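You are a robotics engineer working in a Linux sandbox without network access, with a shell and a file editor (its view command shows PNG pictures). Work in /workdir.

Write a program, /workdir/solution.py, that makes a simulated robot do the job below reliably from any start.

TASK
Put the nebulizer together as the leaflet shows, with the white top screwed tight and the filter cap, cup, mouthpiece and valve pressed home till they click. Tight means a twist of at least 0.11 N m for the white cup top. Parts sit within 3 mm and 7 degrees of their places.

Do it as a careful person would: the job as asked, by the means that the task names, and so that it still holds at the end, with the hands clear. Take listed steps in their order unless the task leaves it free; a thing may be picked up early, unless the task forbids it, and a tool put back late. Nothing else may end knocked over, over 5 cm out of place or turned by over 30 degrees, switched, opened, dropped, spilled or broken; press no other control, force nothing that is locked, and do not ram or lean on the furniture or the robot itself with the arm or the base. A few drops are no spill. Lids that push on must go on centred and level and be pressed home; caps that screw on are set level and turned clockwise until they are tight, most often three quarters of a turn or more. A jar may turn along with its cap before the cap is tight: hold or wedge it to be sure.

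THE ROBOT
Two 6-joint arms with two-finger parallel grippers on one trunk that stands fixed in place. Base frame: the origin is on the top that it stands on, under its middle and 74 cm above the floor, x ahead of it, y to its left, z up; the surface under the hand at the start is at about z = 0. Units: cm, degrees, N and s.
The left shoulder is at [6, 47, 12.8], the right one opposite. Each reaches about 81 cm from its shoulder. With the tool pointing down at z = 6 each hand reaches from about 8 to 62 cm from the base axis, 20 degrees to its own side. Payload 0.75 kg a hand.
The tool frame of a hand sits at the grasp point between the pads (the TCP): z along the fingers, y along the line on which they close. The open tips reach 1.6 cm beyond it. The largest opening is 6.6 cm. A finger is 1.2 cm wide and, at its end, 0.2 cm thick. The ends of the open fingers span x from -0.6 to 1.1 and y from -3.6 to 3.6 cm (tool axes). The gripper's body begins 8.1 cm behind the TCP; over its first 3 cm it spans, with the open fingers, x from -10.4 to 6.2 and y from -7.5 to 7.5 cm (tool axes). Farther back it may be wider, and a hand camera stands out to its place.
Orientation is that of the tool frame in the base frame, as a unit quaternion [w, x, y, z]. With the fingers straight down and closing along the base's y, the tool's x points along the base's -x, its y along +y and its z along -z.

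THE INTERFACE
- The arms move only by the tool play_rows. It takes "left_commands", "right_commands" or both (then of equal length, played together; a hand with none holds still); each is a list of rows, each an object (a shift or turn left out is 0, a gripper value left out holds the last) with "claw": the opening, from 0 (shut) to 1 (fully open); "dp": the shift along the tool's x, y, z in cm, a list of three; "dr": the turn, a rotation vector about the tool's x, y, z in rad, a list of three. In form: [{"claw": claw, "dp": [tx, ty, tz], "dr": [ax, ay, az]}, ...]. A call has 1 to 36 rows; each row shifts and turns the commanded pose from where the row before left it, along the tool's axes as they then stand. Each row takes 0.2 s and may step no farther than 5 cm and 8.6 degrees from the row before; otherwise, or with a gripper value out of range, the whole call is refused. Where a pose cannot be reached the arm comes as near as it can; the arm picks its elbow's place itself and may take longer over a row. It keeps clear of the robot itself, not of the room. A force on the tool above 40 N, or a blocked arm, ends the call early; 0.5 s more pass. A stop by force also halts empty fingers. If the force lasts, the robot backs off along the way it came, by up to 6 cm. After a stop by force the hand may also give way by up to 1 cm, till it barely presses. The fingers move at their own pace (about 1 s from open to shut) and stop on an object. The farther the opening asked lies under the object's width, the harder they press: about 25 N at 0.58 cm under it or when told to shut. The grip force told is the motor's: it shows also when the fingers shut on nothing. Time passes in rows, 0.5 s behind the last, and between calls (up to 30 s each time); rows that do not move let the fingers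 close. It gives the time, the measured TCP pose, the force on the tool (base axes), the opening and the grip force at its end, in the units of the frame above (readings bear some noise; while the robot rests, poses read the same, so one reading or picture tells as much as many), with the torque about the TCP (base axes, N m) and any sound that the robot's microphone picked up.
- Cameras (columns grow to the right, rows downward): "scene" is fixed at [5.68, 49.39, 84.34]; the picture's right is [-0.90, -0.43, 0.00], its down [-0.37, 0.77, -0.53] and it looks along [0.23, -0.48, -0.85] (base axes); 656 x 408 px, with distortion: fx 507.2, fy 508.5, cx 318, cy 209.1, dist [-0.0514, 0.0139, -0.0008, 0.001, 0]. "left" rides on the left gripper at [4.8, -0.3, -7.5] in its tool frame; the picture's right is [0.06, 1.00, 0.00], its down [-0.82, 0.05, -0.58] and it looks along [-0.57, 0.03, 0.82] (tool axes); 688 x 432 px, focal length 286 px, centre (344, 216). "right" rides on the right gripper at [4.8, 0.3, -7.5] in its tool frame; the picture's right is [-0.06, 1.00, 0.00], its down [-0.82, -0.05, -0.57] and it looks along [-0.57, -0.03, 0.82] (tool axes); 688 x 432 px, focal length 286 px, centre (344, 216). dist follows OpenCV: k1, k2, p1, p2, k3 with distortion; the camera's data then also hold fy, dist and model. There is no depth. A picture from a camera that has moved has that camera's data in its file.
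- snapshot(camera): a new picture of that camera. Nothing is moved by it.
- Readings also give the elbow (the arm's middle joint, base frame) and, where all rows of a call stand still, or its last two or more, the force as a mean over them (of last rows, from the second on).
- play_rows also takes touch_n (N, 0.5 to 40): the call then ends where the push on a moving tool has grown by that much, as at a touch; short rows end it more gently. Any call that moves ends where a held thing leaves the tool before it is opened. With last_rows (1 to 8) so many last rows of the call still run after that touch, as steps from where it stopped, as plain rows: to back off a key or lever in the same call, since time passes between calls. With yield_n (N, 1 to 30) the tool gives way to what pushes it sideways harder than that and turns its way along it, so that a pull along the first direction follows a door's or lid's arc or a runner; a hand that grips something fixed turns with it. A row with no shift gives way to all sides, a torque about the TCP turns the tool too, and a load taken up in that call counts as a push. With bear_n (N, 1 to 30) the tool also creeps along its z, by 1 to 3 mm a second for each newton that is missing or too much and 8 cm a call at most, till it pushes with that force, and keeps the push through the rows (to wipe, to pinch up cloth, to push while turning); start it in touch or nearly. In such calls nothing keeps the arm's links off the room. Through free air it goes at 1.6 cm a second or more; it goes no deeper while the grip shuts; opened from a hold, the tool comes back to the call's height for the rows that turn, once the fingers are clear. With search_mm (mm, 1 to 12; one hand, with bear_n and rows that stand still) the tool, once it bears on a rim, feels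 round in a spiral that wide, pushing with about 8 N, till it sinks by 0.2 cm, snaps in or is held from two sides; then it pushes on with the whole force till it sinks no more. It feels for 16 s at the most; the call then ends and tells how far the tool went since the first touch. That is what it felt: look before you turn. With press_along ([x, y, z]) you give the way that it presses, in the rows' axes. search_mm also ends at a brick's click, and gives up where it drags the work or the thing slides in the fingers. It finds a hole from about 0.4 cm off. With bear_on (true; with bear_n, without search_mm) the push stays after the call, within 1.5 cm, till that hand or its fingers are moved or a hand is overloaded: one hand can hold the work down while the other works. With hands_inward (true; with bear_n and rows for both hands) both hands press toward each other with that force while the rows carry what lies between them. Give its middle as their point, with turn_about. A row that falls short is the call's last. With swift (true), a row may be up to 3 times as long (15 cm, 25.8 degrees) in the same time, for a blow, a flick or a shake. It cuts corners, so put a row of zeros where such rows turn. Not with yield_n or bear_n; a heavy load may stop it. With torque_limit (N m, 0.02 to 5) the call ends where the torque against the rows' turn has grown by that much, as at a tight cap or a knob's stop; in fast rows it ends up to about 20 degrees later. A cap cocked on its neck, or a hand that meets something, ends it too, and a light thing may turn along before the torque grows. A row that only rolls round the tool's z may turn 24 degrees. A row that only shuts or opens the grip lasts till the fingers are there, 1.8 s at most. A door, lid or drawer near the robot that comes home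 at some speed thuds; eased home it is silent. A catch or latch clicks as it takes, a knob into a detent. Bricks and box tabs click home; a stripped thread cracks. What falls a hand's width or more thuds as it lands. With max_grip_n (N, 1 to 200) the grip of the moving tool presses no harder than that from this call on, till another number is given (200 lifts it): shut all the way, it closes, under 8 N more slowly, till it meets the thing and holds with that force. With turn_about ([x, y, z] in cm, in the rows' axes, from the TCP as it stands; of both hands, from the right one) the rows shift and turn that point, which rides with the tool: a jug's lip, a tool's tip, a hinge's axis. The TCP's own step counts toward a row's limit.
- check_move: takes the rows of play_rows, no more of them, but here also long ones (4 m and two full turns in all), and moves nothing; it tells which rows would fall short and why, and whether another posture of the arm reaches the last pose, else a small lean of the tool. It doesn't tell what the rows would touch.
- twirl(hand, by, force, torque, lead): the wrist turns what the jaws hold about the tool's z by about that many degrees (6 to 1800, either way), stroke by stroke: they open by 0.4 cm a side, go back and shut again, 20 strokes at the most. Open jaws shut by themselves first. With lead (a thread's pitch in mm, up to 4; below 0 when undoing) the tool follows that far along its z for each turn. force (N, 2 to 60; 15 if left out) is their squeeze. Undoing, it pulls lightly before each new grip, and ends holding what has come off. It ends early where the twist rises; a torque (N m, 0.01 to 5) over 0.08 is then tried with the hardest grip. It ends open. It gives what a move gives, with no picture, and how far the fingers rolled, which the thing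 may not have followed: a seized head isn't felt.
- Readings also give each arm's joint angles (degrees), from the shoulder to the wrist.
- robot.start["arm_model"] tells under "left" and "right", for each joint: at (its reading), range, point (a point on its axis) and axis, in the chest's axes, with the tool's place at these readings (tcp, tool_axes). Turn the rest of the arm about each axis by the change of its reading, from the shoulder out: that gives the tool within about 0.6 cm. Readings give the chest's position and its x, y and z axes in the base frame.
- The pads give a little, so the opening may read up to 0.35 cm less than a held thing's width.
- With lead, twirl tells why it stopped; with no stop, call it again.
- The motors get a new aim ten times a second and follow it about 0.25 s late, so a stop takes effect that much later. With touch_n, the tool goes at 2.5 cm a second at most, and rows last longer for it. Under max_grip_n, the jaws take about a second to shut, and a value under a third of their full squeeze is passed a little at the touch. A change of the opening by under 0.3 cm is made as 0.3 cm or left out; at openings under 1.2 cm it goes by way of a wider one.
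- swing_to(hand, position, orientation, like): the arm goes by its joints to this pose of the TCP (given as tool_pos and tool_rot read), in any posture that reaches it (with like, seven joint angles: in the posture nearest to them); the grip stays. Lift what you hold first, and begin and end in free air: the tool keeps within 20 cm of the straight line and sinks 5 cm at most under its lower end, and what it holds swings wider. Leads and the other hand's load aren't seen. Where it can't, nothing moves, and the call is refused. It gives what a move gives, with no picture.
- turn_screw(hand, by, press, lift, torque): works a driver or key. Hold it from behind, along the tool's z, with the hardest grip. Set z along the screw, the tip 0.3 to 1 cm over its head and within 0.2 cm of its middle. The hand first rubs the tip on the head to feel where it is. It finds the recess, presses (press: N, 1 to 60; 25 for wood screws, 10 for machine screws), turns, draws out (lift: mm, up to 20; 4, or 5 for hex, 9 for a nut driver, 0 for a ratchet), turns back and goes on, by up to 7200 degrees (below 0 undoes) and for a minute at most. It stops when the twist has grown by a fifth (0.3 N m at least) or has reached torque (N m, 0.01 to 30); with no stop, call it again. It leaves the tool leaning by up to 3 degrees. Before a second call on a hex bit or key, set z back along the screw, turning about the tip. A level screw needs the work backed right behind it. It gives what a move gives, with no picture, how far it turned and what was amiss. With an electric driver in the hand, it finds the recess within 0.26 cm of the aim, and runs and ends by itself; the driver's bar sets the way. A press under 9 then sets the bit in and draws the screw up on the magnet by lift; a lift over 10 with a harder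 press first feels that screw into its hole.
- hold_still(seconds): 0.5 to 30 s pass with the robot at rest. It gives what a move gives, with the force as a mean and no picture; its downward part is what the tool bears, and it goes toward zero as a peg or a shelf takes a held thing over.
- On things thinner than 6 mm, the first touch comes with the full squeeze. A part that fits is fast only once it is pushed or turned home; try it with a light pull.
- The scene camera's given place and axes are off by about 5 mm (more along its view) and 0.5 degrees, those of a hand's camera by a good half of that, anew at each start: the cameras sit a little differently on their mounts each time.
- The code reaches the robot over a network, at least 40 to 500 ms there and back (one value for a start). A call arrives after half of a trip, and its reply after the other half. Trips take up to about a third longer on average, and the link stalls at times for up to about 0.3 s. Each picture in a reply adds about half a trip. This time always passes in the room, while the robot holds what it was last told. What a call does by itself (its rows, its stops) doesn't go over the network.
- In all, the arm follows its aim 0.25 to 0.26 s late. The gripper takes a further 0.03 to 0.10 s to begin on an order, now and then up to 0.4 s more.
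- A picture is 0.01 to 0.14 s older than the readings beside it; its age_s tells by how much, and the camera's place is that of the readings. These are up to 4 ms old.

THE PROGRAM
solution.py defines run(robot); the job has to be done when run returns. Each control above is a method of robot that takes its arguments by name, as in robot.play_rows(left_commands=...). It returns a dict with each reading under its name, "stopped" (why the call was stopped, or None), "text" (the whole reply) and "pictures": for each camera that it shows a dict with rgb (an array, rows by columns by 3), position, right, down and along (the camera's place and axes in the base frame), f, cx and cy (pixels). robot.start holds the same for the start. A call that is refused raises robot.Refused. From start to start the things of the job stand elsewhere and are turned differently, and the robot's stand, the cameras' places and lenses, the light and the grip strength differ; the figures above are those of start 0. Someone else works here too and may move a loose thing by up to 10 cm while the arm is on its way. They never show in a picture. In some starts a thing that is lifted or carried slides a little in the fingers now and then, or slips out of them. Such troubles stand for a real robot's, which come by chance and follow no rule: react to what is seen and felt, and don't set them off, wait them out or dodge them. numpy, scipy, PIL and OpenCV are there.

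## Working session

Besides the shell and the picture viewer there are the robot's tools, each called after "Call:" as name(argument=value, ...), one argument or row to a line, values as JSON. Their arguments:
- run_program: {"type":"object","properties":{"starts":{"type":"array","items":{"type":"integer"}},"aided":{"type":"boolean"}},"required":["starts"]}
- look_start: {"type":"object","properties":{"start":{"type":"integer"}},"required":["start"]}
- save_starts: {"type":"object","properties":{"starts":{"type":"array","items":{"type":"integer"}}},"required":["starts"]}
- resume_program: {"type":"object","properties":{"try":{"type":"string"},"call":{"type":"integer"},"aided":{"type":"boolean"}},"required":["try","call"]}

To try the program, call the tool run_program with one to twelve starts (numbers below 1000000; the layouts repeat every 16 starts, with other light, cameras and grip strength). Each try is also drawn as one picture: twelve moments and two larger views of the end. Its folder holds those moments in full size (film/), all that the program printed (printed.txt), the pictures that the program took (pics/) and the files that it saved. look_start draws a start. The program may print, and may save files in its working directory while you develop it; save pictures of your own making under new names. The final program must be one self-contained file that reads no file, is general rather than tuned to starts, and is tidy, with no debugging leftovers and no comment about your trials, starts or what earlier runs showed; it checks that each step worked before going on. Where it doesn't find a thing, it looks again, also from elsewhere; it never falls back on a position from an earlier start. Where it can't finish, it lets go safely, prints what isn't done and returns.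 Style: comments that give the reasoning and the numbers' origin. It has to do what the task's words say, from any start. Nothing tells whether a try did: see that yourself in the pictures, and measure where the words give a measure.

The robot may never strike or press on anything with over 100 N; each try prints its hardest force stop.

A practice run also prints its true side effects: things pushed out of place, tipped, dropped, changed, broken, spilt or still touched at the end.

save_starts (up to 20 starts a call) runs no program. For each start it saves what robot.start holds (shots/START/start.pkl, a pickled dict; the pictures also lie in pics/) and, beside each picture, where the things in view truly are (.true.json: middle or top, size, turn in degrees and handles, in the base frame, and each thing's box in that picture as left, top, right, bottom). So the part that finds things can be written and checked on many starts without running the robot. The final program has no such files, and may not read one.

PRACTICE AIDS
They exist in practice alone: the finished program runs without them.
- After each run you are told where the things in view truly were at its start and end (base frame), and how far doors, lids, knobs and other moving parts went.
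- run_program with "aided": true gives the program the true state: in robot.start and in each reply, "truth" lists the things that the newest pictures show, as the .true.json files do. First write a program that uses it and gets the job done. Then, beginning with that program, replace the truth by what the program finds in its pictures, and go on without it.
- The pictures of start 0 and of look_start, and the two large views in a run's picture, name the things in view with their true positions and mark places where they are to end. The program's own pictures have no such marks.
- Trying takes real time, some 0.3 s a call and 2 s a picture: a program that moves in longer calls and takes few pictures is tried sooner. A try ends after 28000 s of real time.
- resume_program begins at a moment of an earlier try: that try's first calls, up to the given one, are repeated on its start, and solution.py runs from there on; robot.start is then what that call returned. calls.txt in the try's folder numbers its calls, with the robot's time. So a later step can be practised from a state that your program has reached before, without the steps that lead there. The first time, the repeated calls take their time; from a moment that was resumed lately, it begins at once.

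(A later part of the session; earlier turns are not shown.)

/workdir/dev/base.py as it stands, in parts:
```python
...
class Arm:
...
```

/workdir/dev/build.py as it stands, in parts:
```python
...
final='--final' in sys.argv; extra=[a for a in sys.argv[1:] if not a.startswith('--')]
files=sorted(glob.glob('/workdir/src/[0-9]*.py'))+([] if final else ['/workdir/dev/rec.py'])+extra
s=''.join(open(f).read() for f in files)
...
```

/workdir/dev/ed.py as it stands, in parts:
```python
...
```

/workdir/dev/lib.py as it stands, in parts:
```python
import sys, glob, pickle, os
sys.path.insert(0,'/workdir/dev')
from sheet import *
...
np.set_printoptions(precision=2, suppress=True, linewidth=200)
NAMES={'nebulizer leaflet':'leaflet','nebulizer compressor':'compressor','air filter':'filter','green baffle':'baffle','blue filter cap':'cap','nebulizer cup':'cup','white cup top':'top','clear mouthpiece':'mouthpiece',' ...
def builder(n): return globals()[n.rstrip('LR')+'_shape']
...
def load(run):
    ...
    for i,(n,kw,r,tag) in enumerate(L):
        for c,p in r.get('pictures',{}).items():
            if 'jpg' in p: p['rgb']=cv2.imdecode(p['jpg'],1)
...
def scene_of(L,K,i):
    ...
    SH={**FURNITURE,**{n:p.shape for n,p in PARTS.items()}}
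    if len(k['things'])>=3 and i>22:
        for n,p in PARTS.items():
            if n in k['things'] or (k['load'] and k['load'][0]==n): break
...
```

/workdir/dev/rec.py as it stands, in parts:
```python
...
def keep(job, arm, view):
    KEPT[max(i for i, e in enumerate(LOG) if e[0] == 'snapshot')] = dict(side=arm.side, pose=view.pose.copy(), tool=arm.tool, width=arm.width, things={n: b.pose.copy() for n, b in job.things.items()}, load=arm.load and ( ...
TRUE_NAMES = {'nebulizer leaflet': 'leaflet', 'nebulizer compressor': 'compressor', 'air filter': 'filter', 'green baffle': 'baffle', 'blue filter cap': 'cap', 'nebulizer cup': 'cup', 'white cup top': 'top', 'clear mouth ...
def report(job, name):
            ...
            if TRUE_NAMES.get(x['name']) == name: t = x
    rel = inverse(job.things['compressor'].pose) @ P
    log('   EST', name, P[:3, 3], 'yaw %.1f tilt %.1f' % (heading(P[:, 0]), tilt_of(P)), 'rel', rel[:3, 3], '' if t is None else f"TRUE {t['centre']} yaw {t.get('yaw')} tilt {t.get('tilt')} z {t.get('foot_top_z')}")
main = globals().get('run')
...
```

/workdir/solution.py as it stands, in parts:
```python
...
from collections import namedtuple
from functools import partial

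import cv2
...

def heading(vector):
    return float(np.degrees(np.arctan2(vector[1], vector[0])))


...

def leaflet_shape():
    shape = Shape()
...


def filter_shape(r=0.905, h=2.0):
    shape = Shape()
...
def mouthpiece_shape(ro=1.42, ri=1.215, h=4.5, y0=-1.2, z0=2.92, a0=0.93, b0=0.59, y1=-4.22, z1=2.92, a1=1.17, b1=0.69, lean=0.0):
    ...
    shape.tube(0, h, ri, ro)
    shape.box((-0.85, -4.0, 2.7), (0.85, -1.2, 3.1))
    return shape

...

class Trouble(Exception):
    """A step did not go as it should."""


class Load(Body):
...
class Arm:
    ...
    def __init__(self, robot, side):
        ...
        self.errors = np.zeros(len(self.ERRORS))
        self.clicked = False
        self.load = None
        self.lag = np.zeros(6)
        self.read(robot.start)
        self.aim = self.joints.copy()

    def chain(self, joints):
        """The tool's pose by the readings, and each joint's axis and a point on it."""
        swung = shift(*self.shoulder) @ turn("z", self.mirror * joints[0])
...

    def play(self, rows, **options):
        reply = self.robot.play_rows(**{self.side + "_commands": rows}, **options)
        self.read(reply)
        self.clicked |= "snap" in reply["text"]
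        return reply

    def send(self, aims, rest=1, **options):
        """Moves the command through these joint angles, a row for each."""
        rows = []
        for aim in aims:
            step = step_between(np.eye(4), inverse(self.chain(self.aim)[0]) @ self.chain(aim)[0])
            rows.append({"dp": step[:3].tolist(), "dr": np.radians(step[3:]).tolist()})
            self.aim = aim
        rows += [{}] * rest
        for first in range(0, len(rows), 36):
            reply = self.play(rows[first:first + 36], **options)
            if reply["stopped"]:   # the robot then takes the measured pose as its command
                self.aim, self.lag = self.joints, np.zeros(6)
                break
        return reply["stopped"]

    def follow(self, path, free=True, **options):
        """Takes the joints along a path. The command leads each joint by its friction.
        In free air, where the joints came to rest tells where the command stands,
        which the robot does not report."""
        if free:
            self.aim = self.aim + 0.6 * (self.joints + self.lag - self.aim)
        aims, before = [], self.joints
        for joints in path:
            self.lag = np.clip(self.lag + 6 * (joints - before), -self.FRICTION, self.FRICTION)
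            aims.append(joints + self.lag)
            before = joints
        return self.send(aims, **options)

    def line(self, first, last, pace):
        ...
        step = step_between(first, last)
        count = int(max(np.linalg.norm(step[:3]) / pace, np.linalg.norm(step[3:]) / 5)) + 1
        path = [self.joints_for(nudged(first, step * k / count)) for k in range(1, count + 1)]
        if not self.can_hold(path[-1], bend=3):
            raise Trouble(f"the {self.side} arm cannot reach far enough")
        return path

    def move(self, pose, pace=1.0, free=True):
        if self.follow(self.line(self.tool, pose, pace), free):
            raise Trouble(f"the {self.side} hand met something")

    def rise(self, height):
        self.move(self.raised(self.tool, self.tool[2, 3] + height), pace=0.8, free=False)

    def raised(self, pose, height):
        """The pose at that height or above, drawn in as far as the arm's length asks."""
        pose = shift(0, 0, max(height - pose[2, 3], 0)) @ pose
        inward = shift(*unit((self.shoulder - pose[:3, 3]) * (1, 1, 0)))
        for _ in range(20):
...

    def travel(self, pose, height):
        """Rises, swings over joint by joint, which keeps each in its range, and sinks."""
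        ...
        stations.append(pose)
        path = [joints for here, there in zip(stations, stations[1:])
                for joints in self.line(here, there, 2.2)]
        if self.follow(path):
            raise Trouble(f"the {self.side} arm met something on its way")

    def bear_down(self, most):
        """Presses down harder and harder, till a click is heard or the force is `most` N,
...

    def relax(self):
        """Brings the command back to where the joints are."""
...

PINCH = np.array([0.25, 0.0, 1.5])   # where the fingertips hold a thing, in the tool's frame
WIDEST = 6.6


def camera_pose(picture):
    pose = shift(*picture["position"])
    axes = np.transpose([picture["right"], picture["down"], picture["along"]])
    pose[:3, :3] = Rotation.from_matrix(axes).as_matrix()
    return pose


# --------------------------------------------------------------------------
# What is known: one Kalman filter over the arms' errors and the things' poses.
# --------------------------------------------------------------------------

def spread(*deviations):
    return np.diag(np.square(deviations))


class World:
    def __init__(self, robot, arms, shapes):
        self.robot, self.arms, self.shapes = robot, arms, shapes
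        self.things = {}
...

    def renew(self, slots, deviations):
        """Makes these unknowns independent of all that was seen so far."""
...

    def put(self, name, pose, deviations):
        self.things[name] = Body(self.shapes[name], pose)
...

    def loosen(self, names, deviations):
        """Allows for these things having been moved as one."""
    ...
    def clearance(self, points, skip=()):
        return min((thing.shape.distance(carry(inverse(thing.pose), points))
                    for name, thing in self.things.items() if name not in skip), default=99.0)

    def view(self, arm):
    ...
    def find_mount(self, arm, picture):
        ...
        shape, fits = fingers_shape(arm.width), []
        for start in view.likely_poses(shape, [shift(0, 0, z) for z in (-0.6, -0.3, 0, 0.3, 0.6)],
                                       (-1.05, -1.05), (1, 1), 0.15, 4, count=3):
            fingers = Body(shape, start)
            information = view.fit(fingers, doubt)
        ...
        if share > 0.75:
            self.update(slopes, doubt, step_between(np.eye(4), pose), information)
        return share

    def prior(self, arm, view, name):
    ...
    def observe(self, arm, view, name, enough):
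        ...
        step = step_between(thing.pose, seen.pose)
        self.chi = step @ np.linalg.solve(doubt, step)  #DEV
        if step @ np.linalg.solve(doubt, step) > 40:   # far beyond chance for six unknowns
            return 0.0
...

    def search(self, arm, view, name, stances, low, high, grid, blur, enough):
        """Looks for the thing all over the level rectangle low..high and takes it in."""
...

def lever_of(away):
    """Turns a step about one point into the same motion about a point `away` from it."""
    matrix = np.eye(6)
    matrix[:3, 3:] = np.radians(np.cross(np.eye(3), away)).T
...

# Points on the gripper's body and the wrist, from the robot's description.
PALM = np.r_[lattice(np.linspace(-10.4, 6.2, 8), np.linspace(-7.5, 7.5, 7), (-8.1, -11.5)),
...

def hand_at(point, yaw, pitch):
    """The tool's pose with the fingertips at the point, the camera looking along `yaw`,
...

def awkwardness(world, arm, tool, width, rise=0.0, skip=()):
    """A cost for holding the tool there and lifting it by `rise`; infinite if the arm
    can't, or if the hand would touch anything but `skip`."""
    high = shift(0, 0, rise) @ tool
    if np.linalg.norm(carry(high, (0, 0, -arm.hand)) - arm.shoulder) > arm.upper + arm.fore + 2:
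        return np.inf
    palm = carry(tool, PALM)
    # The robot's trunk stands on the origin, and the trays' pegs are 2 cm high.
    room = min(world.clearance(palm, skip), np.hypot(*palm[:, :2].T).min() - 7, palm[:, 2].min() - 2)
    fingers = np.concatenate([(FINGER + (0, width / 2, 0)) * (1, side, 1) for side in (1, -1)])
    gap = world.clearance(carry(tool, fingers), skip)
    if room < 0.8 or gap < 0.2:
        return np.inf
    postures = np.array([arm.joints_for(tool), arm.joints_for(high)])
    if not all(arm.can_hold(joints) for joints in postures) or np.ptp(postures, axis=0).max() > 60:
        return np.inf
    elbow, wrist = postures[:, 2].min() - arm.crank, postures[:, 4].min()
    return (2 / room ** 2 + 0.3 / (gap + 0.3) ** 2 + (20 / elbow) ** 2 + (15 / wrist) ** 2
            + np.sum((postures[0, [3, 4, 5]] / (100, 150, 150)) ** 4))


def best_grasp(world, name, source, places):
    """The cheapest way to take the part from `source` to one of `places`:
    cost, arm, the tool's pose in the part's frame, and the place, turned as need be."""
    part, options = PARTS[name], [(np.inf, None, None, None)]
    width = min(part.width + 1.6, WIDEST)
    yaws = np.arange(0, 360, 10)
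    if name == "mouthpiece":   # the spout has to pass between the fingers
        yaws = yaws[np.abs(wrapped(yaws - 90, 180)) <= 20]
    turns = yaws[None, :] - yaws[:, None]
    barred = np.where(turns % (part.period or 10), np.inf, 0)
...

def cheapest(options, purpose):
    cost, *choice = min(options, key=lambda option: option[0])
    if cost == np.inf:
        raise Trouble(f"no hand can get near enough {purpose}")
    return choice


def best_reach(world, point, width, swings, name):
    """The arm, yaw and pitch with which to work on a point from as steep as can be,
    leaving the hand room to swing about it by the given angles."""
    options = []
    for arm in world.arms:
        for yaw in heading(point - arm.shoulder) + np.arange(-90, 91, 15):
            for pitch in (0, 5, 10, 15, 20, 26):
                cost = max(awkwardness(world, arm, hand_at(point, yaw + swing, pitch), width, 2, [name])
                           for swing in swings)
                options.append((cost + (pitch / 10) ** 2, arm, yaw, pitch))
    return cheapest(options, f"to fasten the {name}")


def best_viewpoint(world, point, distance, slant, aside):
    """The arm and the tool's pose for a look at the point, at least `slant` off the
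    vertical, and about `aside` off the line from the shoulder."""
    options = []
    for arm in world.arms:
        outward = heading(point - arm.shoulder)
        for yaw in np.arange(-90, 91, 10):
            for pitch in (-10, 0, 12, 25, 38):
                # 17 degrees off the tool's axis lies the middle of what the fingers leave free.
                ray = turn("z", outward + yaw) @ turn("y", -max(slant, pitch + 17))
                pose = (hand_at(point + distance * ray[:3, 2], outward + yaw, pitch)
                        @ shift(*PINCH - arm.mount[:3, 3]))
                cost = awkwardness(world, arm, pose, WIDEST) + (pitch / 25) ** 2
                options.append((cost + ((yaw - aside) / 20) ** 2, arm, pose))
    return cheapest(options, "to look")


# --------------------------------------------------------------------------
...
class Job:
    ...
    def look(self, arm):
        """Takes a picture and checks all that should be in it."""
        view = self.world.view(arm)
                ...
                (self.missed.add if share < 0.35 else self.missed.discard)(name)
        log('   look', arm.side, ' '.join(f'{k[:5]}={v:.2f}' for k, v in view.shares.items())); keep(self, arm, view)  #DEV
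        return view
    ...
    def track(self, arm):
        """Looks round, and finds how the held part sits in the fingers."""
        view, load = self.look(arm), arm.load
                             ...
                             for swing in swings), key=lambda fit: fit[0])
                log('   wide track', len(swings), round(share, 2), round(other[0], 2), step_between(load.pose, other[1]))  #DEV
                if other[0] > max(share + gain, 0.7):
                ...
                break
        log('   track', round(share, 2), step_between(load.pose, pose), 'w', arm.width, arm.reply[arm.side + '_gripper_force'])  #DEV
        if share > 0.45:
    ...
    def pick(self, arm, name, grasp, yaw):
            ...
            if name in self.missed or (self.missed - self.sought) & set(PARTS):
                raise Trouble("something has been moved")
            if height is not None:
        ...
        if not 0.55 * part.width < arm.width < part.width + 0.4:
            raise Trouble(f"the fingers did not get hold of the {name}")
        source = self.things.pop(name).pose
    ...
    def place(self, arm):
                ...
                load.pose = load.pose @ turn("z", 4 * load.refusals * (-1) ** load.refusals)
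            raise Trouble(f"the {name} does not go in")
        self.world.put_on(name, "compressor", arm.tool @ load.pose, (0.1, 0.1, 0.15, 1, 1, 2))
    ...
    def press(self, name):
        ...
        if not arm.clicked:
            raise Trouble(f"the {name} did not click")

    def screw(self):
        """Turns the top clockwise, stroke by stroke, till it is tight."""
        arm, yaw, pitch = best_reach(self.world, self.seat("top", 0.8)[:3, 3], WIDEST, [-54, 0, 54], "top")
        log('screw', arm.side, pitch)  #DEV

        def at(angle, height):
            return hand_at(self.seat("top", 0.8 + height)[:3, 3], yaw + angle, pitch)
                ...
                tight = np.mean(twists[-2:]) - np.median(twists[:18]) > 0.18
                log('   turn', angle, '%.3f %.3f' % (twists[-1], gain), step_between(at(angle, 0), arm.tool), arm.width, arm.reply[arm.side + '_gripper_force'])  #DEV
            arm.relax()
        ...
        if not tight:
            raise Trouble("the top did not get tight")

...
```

```bash
cd /workdir && cat > /tmp/e.py <<'E'
import sys; sys.path.insert(0,'/workdir/dev')
from ed import *
cut(M,"def leaflet_shape","def filter_shape",'''def peg_shape():
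    shape = Shape()
    shape.tube(0, 1.6, SOLID, 1.05)
    return shape


def leaflet_shape():
    """Its origin lies under its lower edge; the sheet leans back by 30 degrees."""
    shape = Shape()
    shape.line((-21, 0, 0.45), (21, 0, 0.45), -UP, WHITE, 0.6)
    for side in (-1, 1):
        shape.line((side * 21, 0, 0.45), (side * 21, 14.9, 26.4), (side, 0, 0), WHITE, 0.6)
    for z in range(2, 27, 3):
        shape.box((-20.8, 0.575 * z - 1, 0), (20.8, 19.2, z))
    return shape


''')
sub(M,"    shape.box((-0.85, -4.0, 2.7), (0.85, -1.2, 3.1))\n","    shape.box((-0.85, -4.0, 2.72), (0.85, -1.2, 3.12))\n    shape.box((-0.45, -4.0, 2.42), (0.45, -1.2, 3.42))\n")

# ---- arm
sub(A,'''class Trouble(Exception):
    """A step did not go as it should."""

''','''PINCH = np.array([0.25, 0.0, 1.5])   # where the fingertips hold a thing, in the tool's frame
WIDEST = 6.6
# Points on the gripper's body and the wrist, from the robot's description.
PALM = np.r_[lattice(np.linspace(-10.4, 6.2, 8), np.linspace(-7.5, 7.5, 7), (-8.1, -11.5)),
             lattice((-4, 0, 4), (-4, 0, 4), (-15, -19, -23))]


class Trouble(Exception):
    """A step did not go as it should."""


class OutOfReach(Trouble):
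    """No hand can get there; nothing has moved."""


def camera_pose(picture):
    pose = shift(*picture["position"])
    axes = np.transpose([picture["right"], picture["down"], picture["along"]])
    pose[:3, :3] = Rotation.from_matrix(axes).as_matrix()
    return pose

''')
cut(A,"\n\nPINCH = np.array([0.25, 0.0, 1.5])   # where the fingertips hold a thing, in the tool's frame\nWIDEST = 6.6\n\n\ndef camera_pose",None,"\n\n")
sub(A,'''        self.clicked = False
        self.load = None
        self.lag = np.zeros(6)
        self.read(robot.start)
        self.aim = self.joints.copy()
''','''        self.load = None
        self.fence = None        # a thing too tall to pass over
        self.clicked = False     # whether the part in work was heard to click home
        self.read(robot.start)
        self.aim = self.joints   # the joints' command
        self.lag = np.zeros(6)   # by how much it leads them against friction
''')
cut(A,"    def play(self","    def follow(",'''    def play(self, rows, **options):
        try:
            self.read(self.robot.play_rows(**{self.side + "_commands": rows}, **options))
        except self.robot.Refused as refusal:
            raise Trouble(f"the robot refused a move ({refusal})") from refusal
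        sounds = self.reply.get("heard") or ""
        self.clicked = (self.clicked or "snap" in sounds) and "pop" not in sounds
        return self.reply["stopped"]

    def send(self, aims, rest=1):
        """Moves the command through these joint angles. Returns why it stopped, if it did."""
        rows = []
        for aim in aims:
            step = step_between(np.eye(4), inverse(self.chain(self.aim)[0]) @ self.chain(aim)[0])
            count = step_count(step, 4.5, 8)   # a row may step 5 cm and 8.6 degrees
            poses = [nudged(np.eye(4), step * k / count) for k in range(count + 1)]
            for here, there in zip(poses, poses[1:]):
                row = step_between(np.eye(4), inverse(here) @ there)
                rows.append({"dp": row[:3].tolist(), "dr": np.radians(row[3:]).tolist()})
            self.aim = aim
        rows += [{}] * rest
        for first in range(0, len(rows), 36):
            stopped = self.play(rows[first:first + 36])
            if stopped:   # the robot then takes the measured pose as its command
                self.aim, self.lag = self.joints, np.zeros(6)
                break
        if self.load and (self.width < 0.5 * PARTS[self.load.name].width
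                          or "left the tool" in (stopped or "")):
            name, self.load = self.load.name, None
            raise Trouble(f"the {name} slipped out of the fingers")
        return stopped

''')
sub(A,"def follow(self, path, free=True, **options):","def follow(self, path, free=True):")
sub(A,"        return self.send(aims, **options)\n",'''        if self.send(aims):
            raise Trouble(f"the {self.side} hand met something")
''')
sub(A,"        count = int(max(np.linalg.norm(step[:3]) / pace, np.linalg.norm(step[3:]) / 5)) + 1\n","        count = step_count(step, pace, 5)\n")
sub(A,'raise Trouble(f"the {self.side} arm cannot reach far enough")','raise OutOfReach(f"the {self.side} arm cannot reach far enough")')
cut(A,"    def move(","    def rise(",'''    def move(self, pose, pace=1.0, free=True):
        self.follow(self.line(self.tool, pose, pace), free)

    def line_up(self, pose):
        """Friction leaves each move off by up to a millimetre or two, by chance. So the
        move is repeated till the tool has come to rest within 0.6 mm sideways."""
        for _ in range(3):
            if np.hypot(*step_between(pose, self.tool)[:2]) > 0.06:
                self.move(pose)

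''')
cut(A,"    def raised(","    def travel(",'''    def raised(self, pose, height=0.0):
        """The pose at that height or above, drawn in as far as the arm's length
        and the fence ask."""
        pose = shift(0, 0, max(height - pose[2, 3], 0)) @ pose
        inward = shift(*unit((self.shoulder - pose[:3, 3]) * (1, 1, 0)))
        for _ in range(20):
            fenced = self.fence and self.fence.distance(carry(pose, PALM)) < 0.8
            if self.joints_for(pose)[2] - self.crank > 10 and not fenced:
                break
            pose = inward @ pose
        return pose

''')
sub(A,'''        path = [joints for here, there in zip(stations, stations[1:])
                for joints in self.line(here, there, 2.2)]
        if self.follow(path):
            raise Trouble(f"the {self.side} arm met something on its way")
''','''        self.follow([joints for here, there in zip(stations, stations[1:])
                     for joints in self.line(here, there, 2.2)])
''')
cut(A,"    def bear_down(","    def relax(",'''    def bear_down(self, most, deepest):
        """Presses down harder and harder, till a click is heard, the force is `most` N
        or the fingertips have sunk by `deepest` cm, and eases off again.

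        A command that merely lay lower would bend the soft wrist aside. So each joint
        is wound up by its share of a downward force, and of a level force that undoes
        most of the fingertips' drift. The winding also tells the force more steadily
        than the motors do, though friction takes up to 12 N of it."""
        start = carry(self.tool, PINCH)
        for _ in range(most // 3 + 8):
            tool, axes, points = self.chain(self.joints + self.errors[:6])
            levers = np.cross(axes, carry(tool, PINCH) - points)
            winding = levers / 100 / self.STIFFNESS[:, None]   # rad per N
            give = levers.T @ winding                          # cm per N
            wound = np.radians(self.aim - self.joints - self.lag)
            force = -np.linalg.solve(give, wound @ levers)[2]
            *drift, rise = carry(self.tool, PINCH) - start
            log('   push', carry(self.tool, PINCH) - start, round(force, 1), self.reply.get(self.side + '_mean force'), self.width)  #DEV
            if (self.clicked or force > most or -rise > deepest
                    or self.reply[self.side + "_force"][2] > 36):   # the robot stops at 40 N
                break
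            back = np.linalg.solve(give[:2, :2], drift) * -0.8
            down = 3.5 * max(1 - np.dot(drift, drift) / 0.25 ** 2, 0)
            more = np.degrees(winding @ np.r_[back, -down])
            if self.send([self.aim + more / 2, self.aim + more], rest=2):
                break
        self.relax()

''')
sub(G,"def heading(vector):",'''def step_count(step, length, angle):
    """Into how many pieces a step must be cut to keep each under a length and an angle."""
    return int(max(np.linalg.norm(step[:3]) / length, np.linalg.norm(step[3:]) / angle)) + 1


def heading(vector):''')

# ---- world
cut(W,"class World:","    def renew(",'''# One way in which a thing may show: a shape, its poses on a level floor, the grid (cm) and
# blur (px) with which it is sought, and how far a pose so found may be from the true one.
Guise = namedtuple("Guise", "shape stances grid blur deviations")


class World:
    def __init__(self, robot, arms, names):
        self.robot, self.arms = robot, arms
        self.things = {}
        self.slots, size = {}, 0   # where each arm's and each thing's unknowns lie
        for key in [*arms, *names]:
            length = len(Arm.ERRORS) if key in arms else 6
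            self.slots[key] = np.arange(size, size + length)
            size += length
        self.doubt = np.zeros((size, size))
        for arm in arms:
            self.renew(self.slots[arm], Arm.ERRORS)

''')
cut(W,"    def put(self","    def loosen(",'''    def put(self, name, body, deviations):
        self.things[name] = body
        self.renew(self.slots[name], deviations)

    def put_on(self, name, base, body, deviations):
        """Puts a thing on another, whose doubt it then shares."""
        self.put(name, body, deviations)
        link = np.eye(len(self.doubt))
        link[np.ix_(self.slots[name], self.slots[base])] = self.lever(base, name)
        self.doubt = link @ self.doubt @ link.T

''')
sub(W,'''        return min((thing.shape.distance(carry(inverse(thing.pose), points))
                    for name, thing in self.things.items() if name not in skip), default=99.0)
''','''        return min((thing.distance(points) for name, thing in self.things.items()
                    if name not in skip), default=99.0)
''')
sub(W,'''        for start in view.likely_poses(shape, [shift(0, 0, z) for z in (-0.6, -0.3, 0, 0.3, 0.6)],
                                       (-1.05, -1.05), (1, 1), 0.15, 4, count=3):
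''','''        stances = [shift(0, 0, z) for z in (-0.6, -0.3, 0, 0.3, 0.6)]
        for start in view.likely_poses(shape, stances, (0, 0, 0), 1, 0.15, 4)[:3]:
''')
sub(W,'''            self.update(slopes, doubt, step_between(np.eye(4), pose), information)
        return share
''','''            self.update(slopes, doubt, step_between(np.eye(4), pose), information)
''')
sub(W,"        self.chi = step @ np.linalg.solve(doubt, step)  #DEV\n","")
cut(W,"    def search(","\n\ndef lever_of",'''    def search(self, arm, view, name, guises, floors, enough):
        """Looks for a thing that is not known yet, in each guise on each floor (a middle
        and a half width), and takes in the best fit. Returns whether there was one."""
        others, fits = [*self.things.values(), *view.held], []
        for guise, (middle, half) in product(guises, floors):
            for start in view.likely_poses(guise.shape, guise.stances, middle, half,
                                           guise.grid, guise.blur, others):
                seen = Body(guise.shape, start)
                self.put(name, seen, guise.deviations)
                view.fit(seen, self.prior(arm, view, name)[1], others)
                share, found = view.agreement(seen, others)
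                # A thing that is largely hidden could be mistaken for much else.
                whole = seen.shape.outline(carry(inverse(seen.pose), view.pose[:3, 3]))[3].sum()
                if min(share, 1.6 * found / whole) >= enough:
                    # An edge that is not there says more than one that is.
                    fits.append((found - 1.5 * (found / share - found), guise, start))
        self.things.pop(name, None)
        if fits:
            _, guise, start = max(fits, key=lambda fit: fit[0])
            self.put(name, Body(guise.shape, start), guise.deviations)
            self.observe(arm, view, name, enough)
        log('   search', name, sorted((round(f[0]) for f in fits), reverse=True)[:4], fits and (start[:3, 3], round(tilt_of(start))))  #DEV
        return bool(fits)
''')
sub(G,"from functools import partial\n","from contextlib import suppress\nfrom functools import partial\nfrom itertools import product\n")

# ---- plan
cut(P,"# Points on the gripper's body","def hand_at",'''# Points on one finger, with its pad at y = 0; they lie closest together at its tip.
FINGER = np.concatenate([
    FINGER_OUTLINE[corner] + np.outer(np.linspace(0, 1, 9) ** 1.5, root - FINGER_OUTLINE[corner])
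    for corner, root in ((1, (-3.5, 1.0, -8.1)), (2, (1.75, 0.3, -3.2)), (3, (2.5, 4.0, -8.1)))])


''')
cut(P,"def awkwardness","def best_grasp",'''def awkwardness(world, arm, tool, width, rise=0.0, skip=()):
    """A cost for holding the tool there and lifting it by `rise`; infinite if the arm
    can't, or if the hand would touch anything but `skip`."""
    high = shift(0, 0, rise) @ tool
    if np.linalg.norm(carry(high, (0, 0, -arm.hand)) - arm.shoulder) > arm.upper + arm.fore + 2:
        return np.inf
    palm = carry(tool, PALM)
    fingers = carry(tool, np.concatenate([(FINGER + (0, width / 2, 0)) * (1, side, 1)
                                          for side in (1, -1)]))
    # The robot's trunk stands on the origin, and each arm's foot under its shoulder.
    room = min(world.clearance(palm, skip), palm[:, 2].min() - 0.5,
               np.hypot(*palm[:, :2].T).min() - 7,
               np.hypot(*(palm - arm.shoulder)[:, :2].T).min() - 11)
    gap = min(world.clearance(fingers, skip), fingers[:, 2].min() + 0.1)
    if room < 0.8 or gap < 0.2:
        return np.inf
    postures = np.array([arm.joints_for(tool), arm.joints_for(high)])
    if not all(arm.can_hold(joints) for joints in postures) or np.ptp(postures, axis=0).max() > 60:
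        return np.inf
    elbow, wrist = postures[:, 2].min() - arm.crank, postures[:, 4].min()
    return (2 / room ** 2 + 0.3 / (gap + 0.3) ** 2 + (20 / elbow) ** 2 + (15 / wrist) ** 2
            + np.sum((postures[0, [3, 4, 5]] / (100, 150, 150)) ** 4))


def opening(name):
    """With this opening the fingers pass over the part with room to spare."""
    return min(PARTS[name].width + 1.6, WIDEST)


''')
sub(P,'''    part, options = PARTS[name], [(np.inf, None, None, None)]
    width = min(part.width + 1.6, WIDEST)
''','''    part, width, options = PARTS[name], opening(name), [(np.inf, None, None, None)]
''')
sub(P,'''def cheapest(options, purpose):
    cost, *choice = min(options, key=lambda option: option[0])
    if cost == np.inf:
        raise Trouble(f"no hand can get near enough {purpose}")
    return choice
''','''def cheapest(options, purpose):
    cost, *choice = min(options, key=lambda option: option[0], default=[np.inf])
    if cost == np.inf:
        raise OutOfReach(f"no hand can get near enough {purpose}")
    return choice


def best_righting(world, name, spots):
    """How to take a fallen part and put it on one of the spots, as upright as can be:
    the arm, the tool's pose in the part's frame, and the part's new pose.

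    The hand can lean by some 45 degrees to either side before it meets the table, which
    rights a part that lies on its side. One that is upside down takes two goes."""
    body, width, takes = world.things[name], opening(name), []
    # The mouthpiece is taken above its spout; all are taken a little below their axis.
    pinch = np.array([0, 0, 4.25 if name == "mouthpiece" else max(PARTS[name].pinch, 1.1)])
    point = carry(body.pose, pinch) - 0.15 * UP
    axis, pitches = body.pose[:3, 2], np.arange(-56, 49, 8)
    for arm, yaw, pitch in product(world.arms, heading(axis) + np.arange(0, 360, 30), pitches):
        tool = hand_at(point, yaw, pitch)
        if abs(tool[:3, 1] @ axis) < 0.15:   # the pads lie flat on its sides
            grasp = inverse(body.pose) @ tool
            tilt, lean = min((tilt_of(hand_at(point, yaw, lean) @ inverse(grasp)), lean)
                             for lean in pitches[:-1])
            cost = awkwardness(world, arm, tool, width, 3) + (pitch ** 2 + lean ** 2) / 50 ** 2
            takes.append((cost + tilt / 4, arm, grasp, lean))
    takes = sorted((take for take in takes if take[0] < np.inf), key=lambda take: take[0])
    options = []
    for (cost, arm, grasp, lean), spot, yaw in product(takes[:4], spots, range(0, 360, 30)):
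        put = Body(body.shape, hand_at(spot, yaw, lean) @ inverse(grasp))
        put.pose = put.resting(spot[2])
        room = world.clearance(put.hull(), [name])
        if room > 1:
            cost += 4 / room + awkwardness(world, arm, put.pose @ grasp, width, 3, [name])
            options.append((cost, arm, grasp, put.pose))
    return cheapest(options, f"to stand the {name} up")
''')
E
python3 /tmp/e.py; cat > src/80_job.py <<'E'
# --------------------------------------------------------------------------
# The job.
# --------------------------------------------------------------------------

JOSTLED = (0.15, 0.15, 0, 0, 0, 1)   # how far the work may shift a light thing on the table


def guises_of(name, dropped):
    """How a part may show. The mouthpiece's spout is sought only once its tube is found."""
    shape = mouthpiece_shape() if name == "mouthpiece" else PARTS[name].shape
    lean = 5 if dropped else 0.05   # it may have come to stand on a tray's rim
    guises = [Guise(shape, [np.eye(4)], 0.15, 1.5, (0.3, 0.3, 0.25, lean, lean, 6))]
    if dropped:
        shape, stances = fallen_shape(name), []
        for tilt, roll in FALLS[name]:
            lying = Body(shape, turn("x", tilt) @ turn("z", roll) @ shift(0, 0, -PARTS[name].height / 2))
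            stances += [turn("z", yaw) @ lying.resting(0)
                        for yaw in range(0, 360, 15 if tilt < 180 else 360)]
        guises.append(Guise(shape, stances, 0.3, 2.5, (0.3, 0.3, 0.3, 7, 7, 7)))
    return guises


class Bench:
    """Gets the hands about, and keeps track of where everything is."""

    def __init__(self, robot):
        self.arms = [Arm(robot, "left"), Arm(robot, "right")]
        self.world = World(robot, self.arms, [*FURNITURE, *PARTS])
        self.things = self.world.things
        self.furniture = dict(FURNITURE)   # the compressor's shape grows with each part
        self.parked = set()
        self.missed = {}      # things that a picture did not show, and where they should be
        self.sought = set()   # things that were looked for since the last part went home
        for arm in self.arms:
            self.world.find_mount(arm, robot.start["pictures"][arm.side])

    def seat(self, name, above=0.0):
        return self.things["compressor"].pose @ shift(*PARTS[name].seat) @ shift(0, 0, above)

    # ---- Getting about ----

    def safe_height(self, arm):
        """For the TCP: the fingertips or the load pass 3 cm above all but the leaflet."""
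        tops = [self.furniture["compressor"].hull(),
                *(self.things[name].hull() for name in PARTS if name in self.things)]
        hanging = arm.load.hull()[:, 2].max() if arm.load else 0
        return np.concatenate(tops)[:, 2].max() + 3 + max(hanging, 2)

    def park(self, arm):
        """Draws the hand back to before its shoulder."""
        if arm not in self.parked:
            arm.travel(hand_at(arm.shoulder + (20, 0, 9), 0, 0), self.safe_height(arm))
            self.parked.add(arm)

    def go(self, arm, pose):
        for other in self.arms:
            if other is not arm:
                self.park(other)
        self.parked.discard(arm)
        arm.travel(arm.raised(pose), self.safe_height(arm))

    # ---- Looking ----

    @staticmethod
    def enough(name):
        return PARTS[name].enough if name in PARTS else 0.58

    def look(self, arm):
        """Takes a picture and checks all that should be in it."""
        view = self.world.view(arm)
        for name in [*FURNITURE, *PARTS]:
            if name in self.things and self.things[name] is not arm.fence:
                share = self.world.check(arm, view, name, self.enough(name) - 0.05)
                if share is not None:
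                    view.shares[name] = share
                    self.missed.pop(name, None)
                    if share < 0.35:   # as much as chance edges give
                        self.miss(name)
        log('   look', arm.side, ' '.join(f'{k[:5]}={v:.2f}' for k, v in view.shares.items())); keep(self, arm, view)  #DEV
        return view

    def miss(self, name):
        self.missed[name] = self.things[name].pose[:3, 3]

    def sees(self, view, name):
        return view.shares.get(name, 0) >= self.enough(name) - 0.05

    def look_at(self, point, distance, slant=0, aside=0):
        arm, pose = best_viewpoint(self.world, point, distance, slant, aside)
        self.go(arm, pose)
        if arm.width < WIDEST - 0.5 and not arm.load:
            arm.jaws(WIDEST)
        return arm, self.look(arm)

    def look_round(self, name, distance, slant=0, asides=(-25, 25, 0)):
        """Pictures of a known thing from several sides."""
        views = []
        for aside in asides:
            views.append(self.look_at(self.things[name].pose[:3, 3], distance, slant, aside)[1])
            if name in self.missed:
                break
        return views

    def search(self, arm, view, name, middle, half, dropped=False):
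        floors = [((*middle[:2], 0.25 if name in PARTS else 0), half)]   # on a tray or beside it
        if name in PARTS:
            guises = guises_of(name, dropped)
            if dropped:
                floors += [(carry(self.things["compressor"].pose, DECK * UP), 8),
                           (self.seat(name, PARTS[name].proud)[:3, 3], 1)]
        else:
            yaws = {"compressor": range(0, 360, 10),
                    "leaflet": range(-126, -53, 6)}.get(name, range(0, 90, 10))
            guises = [Guise(self.furniture[name], [turn("z", yaw) for yaw in yaws], 0.8, 4,
                            (0.8, 0.8, 0.03, 0.05, 0.05, 6))]
        if not self.world.search(arm, view, name, guises, floors, self.enough(name)):
            return False
        self.missed.pop(name, None)
        if name == "mouthpiece" and not self.things[name].shape.boxes:
            self.find_spout([view])
        return True

    def find(self, name, around):
        """Looks for a thing round a point, and then ever farther afield, till pictures
        from other sides bear a find out. Returns whether it is found."""
        log('-- find', name, around)  #DEV
        self.sought.add(name)
        self.things.pop(name, None)
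        distance, half, asides = (22, 12, (-30, 30)) if name in PARTS else (32, 16, (25,))
        # These spots cover the part of the table that the hands can reach.
        spots = sorted(lattice((18, 32, 46), range(-45, 46, 15), [0]),
                       key=lambda spot: np.linalg.norm(spot - around))
        for point, aside in [(around, 0), (around, -45), *product(spots, [0])]:
            self.missed[name] = around
            with suppress(OutOfReach):
                arm, view = self.look_at(point, distance, aside=aside)
                if self.search(arm, view, name, point, half, dropped=True):
                    views = self.look_round(name, distance - 2, asides=asides)
                    if all(self.sees(view, name) for view in views):
                        report(self, name)  #DEV
                        return True
            self.things.pop(name, None)
        self.missed[name] = around
        return False

    def survey(self):
        """Finds the trays, one before each arm, what is on them, the compressor between
        them and the leaflet behind it. A part that is not seen now is sought later."""
        self.survey_tray("right tray", -24, list(PARTS)[3:])
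        if not self.find("compressor", np.array([31.0, 0, 3])):
            raise Trouble("the compressor was not found")
        self.find("leaflet", self.things["compressor"].pose[:3, 3] + (12, 0, 0))
        for arm in self.arms:
            arm.fence = self.things.get("leaflet")
        self.survey_tray("left tray", 24, list(PARTS)[:3])

    def survey_tray(self, tray, y, names):
        middle = np.array([30.0, y, 0])
        if self.find(tray, middle):
            middle = self.things[tray].pose[:3, 3]
        for aside in (0, -40, 40):
            if not set(names) <= set(self.things):
                arm, view = self.look_at(middle, 24, aside=aside)
                for name in names:
                    if name not in self.things and not self.search(arm, view, name, middle, 8):
                        self.missed[name] = middle
        if {tray, "mouthpiece"} <= set(self.things) and "mouthpiece" in names:   # it is on a peg
            peg = (inverse(self.things[tray].pose) @ self.things["mouthpiece"].pose)[:3, 3]
            self.things[tray].shape = self.things[tray].shape.joined(peg_shape(), peg)

    def find_spout(self, views):
        """Turns the mouthpiece to where its spout is brighter than what lies beside it."""
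        body, spout = self.things["mouthpiece"], spout_shape()
        body.shape = mouthpiece_shape()

        def brightness(pose):
            return sum(view.contrasts(Body(spout, pose), (0.5, 0, -0.5), self.things.values()).sum()
                       for view in views)
        body.pose = max((body.pose @ turn("z", yaw) for yaw in range(0, 360, 2)), key=brightness)
        body.shape = PARTS["mouthpiece"].shape
        self.world.renew(self.world.slots["mouthpiece"][5:], [2])

    def find_foot(self, views):
        """Turns the cup to where the bevels of its square foot lie on thin bright lines."""
        cup, foot, yaws = self.things["cup"], foot_shape(), np.arange(0, 90, 0.5)
        scores = np.array([
            np.mean([view.contrasts(Body(foot, cup.pose @ turn("z", yaw)), (-0.5, 1, -0.5)).mean()
                     for view in views]) for yaw in yaws])
        peak = np.maximum(scores - scores.max() / 2, 0) @ np.exp(4j * np.radians(yaws))
        cup.pose = cup.pose @ turn("z", np.angle(peak, deg=True) / 4)
        self.world.renew(self.world.slots["cup"][5:], [0.1])

    def track(self, arm):
        """Looks round, and finds how the held part sits in the fingers."""
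        view, load = self.look(arm), arm.load
        local = copy.copy(view)
        local.pose = inverse(arm.tool) @ view.pose
        others = [Body(body.shape, inverse(arm.tool) @ body.pose) for body in self.things.values()]

        def fitted(slide, swing):
            seen = Body(load.shape, shift(*PINCH - slide * arm.tool[2, :3]) @ turn("y", swing)
                        @ shift(*-PINCH) @ load.settled)
            lever = lever_of(seen.pose[:3, 3] - PINCH)
            local.fit(seen, lever @ spread(0.06, 0.03, 0.08, 0.7, 1.5, 0.7) @ lever.T, others)
            return local.agreement(seen, others, 1.0)[0], seen.pose
        share, pose = fitted(0, 0)
        # It may have slid down between the pads, or even have swung about them. The bolder
        # the guess, the better it must fit.
        for swings, gain in (([0], 0.1), ([-12, -8, -4, 4, 8, 12], 0.15)):
            if share < 0.92 - gain:
                other = max((fitted(slide, swing) for slide in np.arange(-0.6, 1.7, 0.2)
                             for swing in swings), key=lambda fit: fit[0])
                log('   wide track', len(swings), round(share, 2), round(other[0], 2), step_between(load.pose, other[1]))  #DEV
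                if other[0] > max(share + gain, 0.7):
                    share, pose = other
                    load.settled = pose
            if load.name == "filter":   # too little of it shows to tell a swing
                break
        log('   track', round(share, 2), step_between(load.pose, pose), 'w', arm.width, arm.reply[arm.side + '_gripper_force'])  #DEV
        if share > 0.45:
            load.pose = pose
        keep(self, arm, view)  #DEV
        return view


class Job(Bench):
    """Puts the parts on the compressor."""

    def __init__(self, robot):
        super().__init__(robot)
        self.fitted = []
        self.twists = []     # the torques read while the top was turned
        self.tight = False

    def holder(self):
        return next((arm for arm in self.arms if arm.load), None)

    def watch(self, arm, name):
        """Looks, and breaks off if a thing that the hand is about to work among is gone."""
        view = self.look(arm)
        if {name, "compressor", *(set(PARTS) - self.sought)} & set(self.missed):
            raise Trouble("something has been moved")
        return view

    def pick(self, arm, name, grasp, yaw=0.0):
        """Takes a part; `grasp` is the tool's pose in the part's frame."""
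        part, body = PARTS[name], self.things[name]

        def above(height):
            return shift(0, 0, height) @ body.pose @ grasp
        # The last picture from above the part comes with the fingertips still clear of it.
        tips = carry(above(0), PINCH)[2]
        head = body.hull()[:, 2].max() - tips
        self.go(arm, above(max(head + 3, 7.5 - tips)))
        arm.jaws(opening(name))
        for height in (head + 1.3, 0.6, 0, None):
            if not self.sees(self.watch(arm, name), name):
                self.miss(name)
                raise Trouble(f"the {name} is not as it was seen")
            if height is not None:
                arm.move(above(height), pace=0.8)
                log('   miss', step_between(above(height), arm.tool))  #DEV
        report(self, name)  #DEV
        arm.jaws(0, max_grip_n=part.grip)
        log('   shut', arm.width, arm.reply[arm.side + '_gripper_force'])  #DEV
        if not 0.55 * part.width < arm.width < part.width + 0.4:
            self.miss(name)
            raise Trouble(f"the fingers did not get hold of the {name}")
        del self.things[name]
        pose = inverse(arm.tool) @ body.pose
        pose[1, 3] -= carry(pose, carry(grasp, PINCH) * UP)[1]   # the fingers centre it
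        shape = squeezed_filter_shape(arm.width, pose[1, :3]) if name == "filter" else body.shape
        arm.load = Load(name, shape, pose, body.pose, yaw)
        arm.move(shift(0, 0, 3) @ arm.tool, pace=0.6, free=False)
        for other in self.things:
            self.world.loosen([other], JOSTLED)
        self.track(arm)
        arm.load.settled = arm.load.pose

    def release(self, arm):
        load, arm.load = arm.load, None
        head = carry(arm.tool, load.hull())[:, 2].max() - carry(arm.tool, PINCH)[2]
        arm.jaws(opening(load.name))
        self.look(arm)
        arm.rise(head + 1.5)
        self.look(arm)

    def set_down(self, arm, pose):
        """Puts the held part down somewhere else than on its seat."""
        load = arm.load

        def above(height):
            return shift(0, 0, height) @ pose @ inverse(load.pose)
        self.go(arm, above(4))
        self.track(arm)
        for height in (1.5, 0.5, 0):
            arm.move(above(height), pace=0.5, free=height > 0)
        self.missed[load.name] = pose[:3, 3]   # it may yet topple or roll
        self.release(arm)

    def stand_up(self, name):
        """Puts a fallen part on its foot, on a free spot of a tray."""
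        spots = [spot for tray in ("left tray", "right tray") if tray in self.things
                 for spot in carry(self.things[tray].pose,
                                   lattice((-4, 0, 4), (-4, 0, 4), [TRAY_FLOOR]))]
        arm, grasp, pose = best_righting(self.world, name, spots)
        log('stand up', name, arm.side, round(tilt_of(self.things[name].pose)), 180 - round(tilt_of(self.things[name].pose @ grasp)), 180 - round(tilt_of(pose @ grasp)), round(tilt_of(pose)), pose[:3, 3])  #DEV
        self.pick(arm, name, grasp)
        arm.load.source = pose
        self.set_down(arm, pose)

    def bring(self, name):
        """Takes the part so that it can go on its seat. If no hand can turn the mouthpiece
        far enough on the way, it is first set there turned, and then taken again."""
        body = self.things[name]
        body.pose = upright(body.pose)
        self.world.renew(self.world.slots[name][3:5], [0.3, 0.3])
        if name == "cup":   # its foot shows only from low down
            self.find_foot(self.look_round(name, 18, slant=42))
        if name == "mouthpiece":
            self.find_spout(self.look_round(name, 21, asides=(-35, 35)))
        if name in self.missed:
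            raise Trouble(f"the {name} has been moved")
        report(self, name)  #DEV
        seat = self.seat(name, PARTS[name].proud)
        _, arm, grasp, place = best_grasp(self.world, name, body.pose, [seat])
        if arm is None and name == "mouthpiece":
            halfway = [seat @ turn("z", yaw) for yaw in range(45, 360, 45)]
            halfway = [pose for pose in halfway if best_grasp(self.world, name, pose, [seat])[0] < 3]
            _, arm, grasp, place = best_grasp(self.world, name, body.pose, halfway)
        if arm is None:
            raise Trouble(f"no hand can bring the {name} to its place")
        log('   plan', round(_, 2), arm.side, round(180 - tilt_of(grasp)))  #DEV
        self.pick(arm, name, grasp, heading((inverse(seat) @ place)[:, 0]))

    def place(self, arm):
        """Sets the held part on its seat, pushes it home if it clicks, and lets go."""
        load, name, part = arm.load, arm.load.name, PARTS[arm.load.name]

        def above(height):
            return self.seat(name, part.proud + height) @ turn("z", load.yaw) @ inverse(load.pose)

        def too_high(height):
            return step_between(above(height), arm.tool)[2]
        # From either side the part does not hide its seat.
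        self.go(arm, above(part.entry + 2.5) @ shift(0, 4.5, 0))
        views = [self.track(arm)]
        if "compressor" not in self.missed:
            arm.move(arm.raised(above(part.entry + 2.5) @ shift(0, -4.5, 0)))
            views.append(self.track(arm))
        if not any(self.sees(view, "compressor") for view in views):
            self.miss("compressor")
        for height in (1.8, 1.1, 0.65, 0.35):
            if "compressor" in self.missed:
                raise Trouble("the compressor has been moved")
            arm.move(above(part.entry + height), pace=0.8)
            self.track(arm)
            log('   miss', step_between(above(part.entry + height), arm.tool))  #DEV
        arm.line_up(above(part.entry + 0.35))
        log('   lined', step_between(above(part.entry + height), arm.tool))  #DEV
        final = not part.period or abs(wrapped(load.yaw, part.period)) < 1
        rest = 0 if final else 0.6   # a mouthpiece that is yet to be turned is set on loosely
        for height in np.linspace(part.entry, rest, int(part.entry / 0.7) + 2)[1:]:
            arm.move(above(height), pace=0.25, free=False)
            log('   in', round(height, 2), step_between(above(height), arm.tool), arm.reply[arm.side + '_force'])  #DEV
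            if too_high(height) > 0.8:
                break
        if final:   # lightly at first, so that nothing is forced; two of the fits are tight
            arm.bear_down(12 if name in ("mouthpiece", "valve") else 7, too_high(0) + 1)
        else:
            arm.relax()
        self.world.loosen(["compressor"], JOSTLED)
        self.track(arm)
        log('   rest', step_between(above(0), arm.tool))  #DEV
        if too_high(rest) > 0.5 and not arm.clicked:
            if name == "cup":   # its square foot has 4 degrees of play: try ever farther to each side
                load.refusals += 1
                load.pose = load.settled = load.pose @ turn("z", 4 * load.refusals * (-1) ** load.refusals)
            raise Trouble(f"the {name} does not go in")
        pose = arm.tool @ load.pose
        if final and name in CLICKING and not arm.clicked:
            arm.bear_down(40, part.proud + 0.7)
            log('   pushed', step_between(above(0), arm.tool))  #DEV
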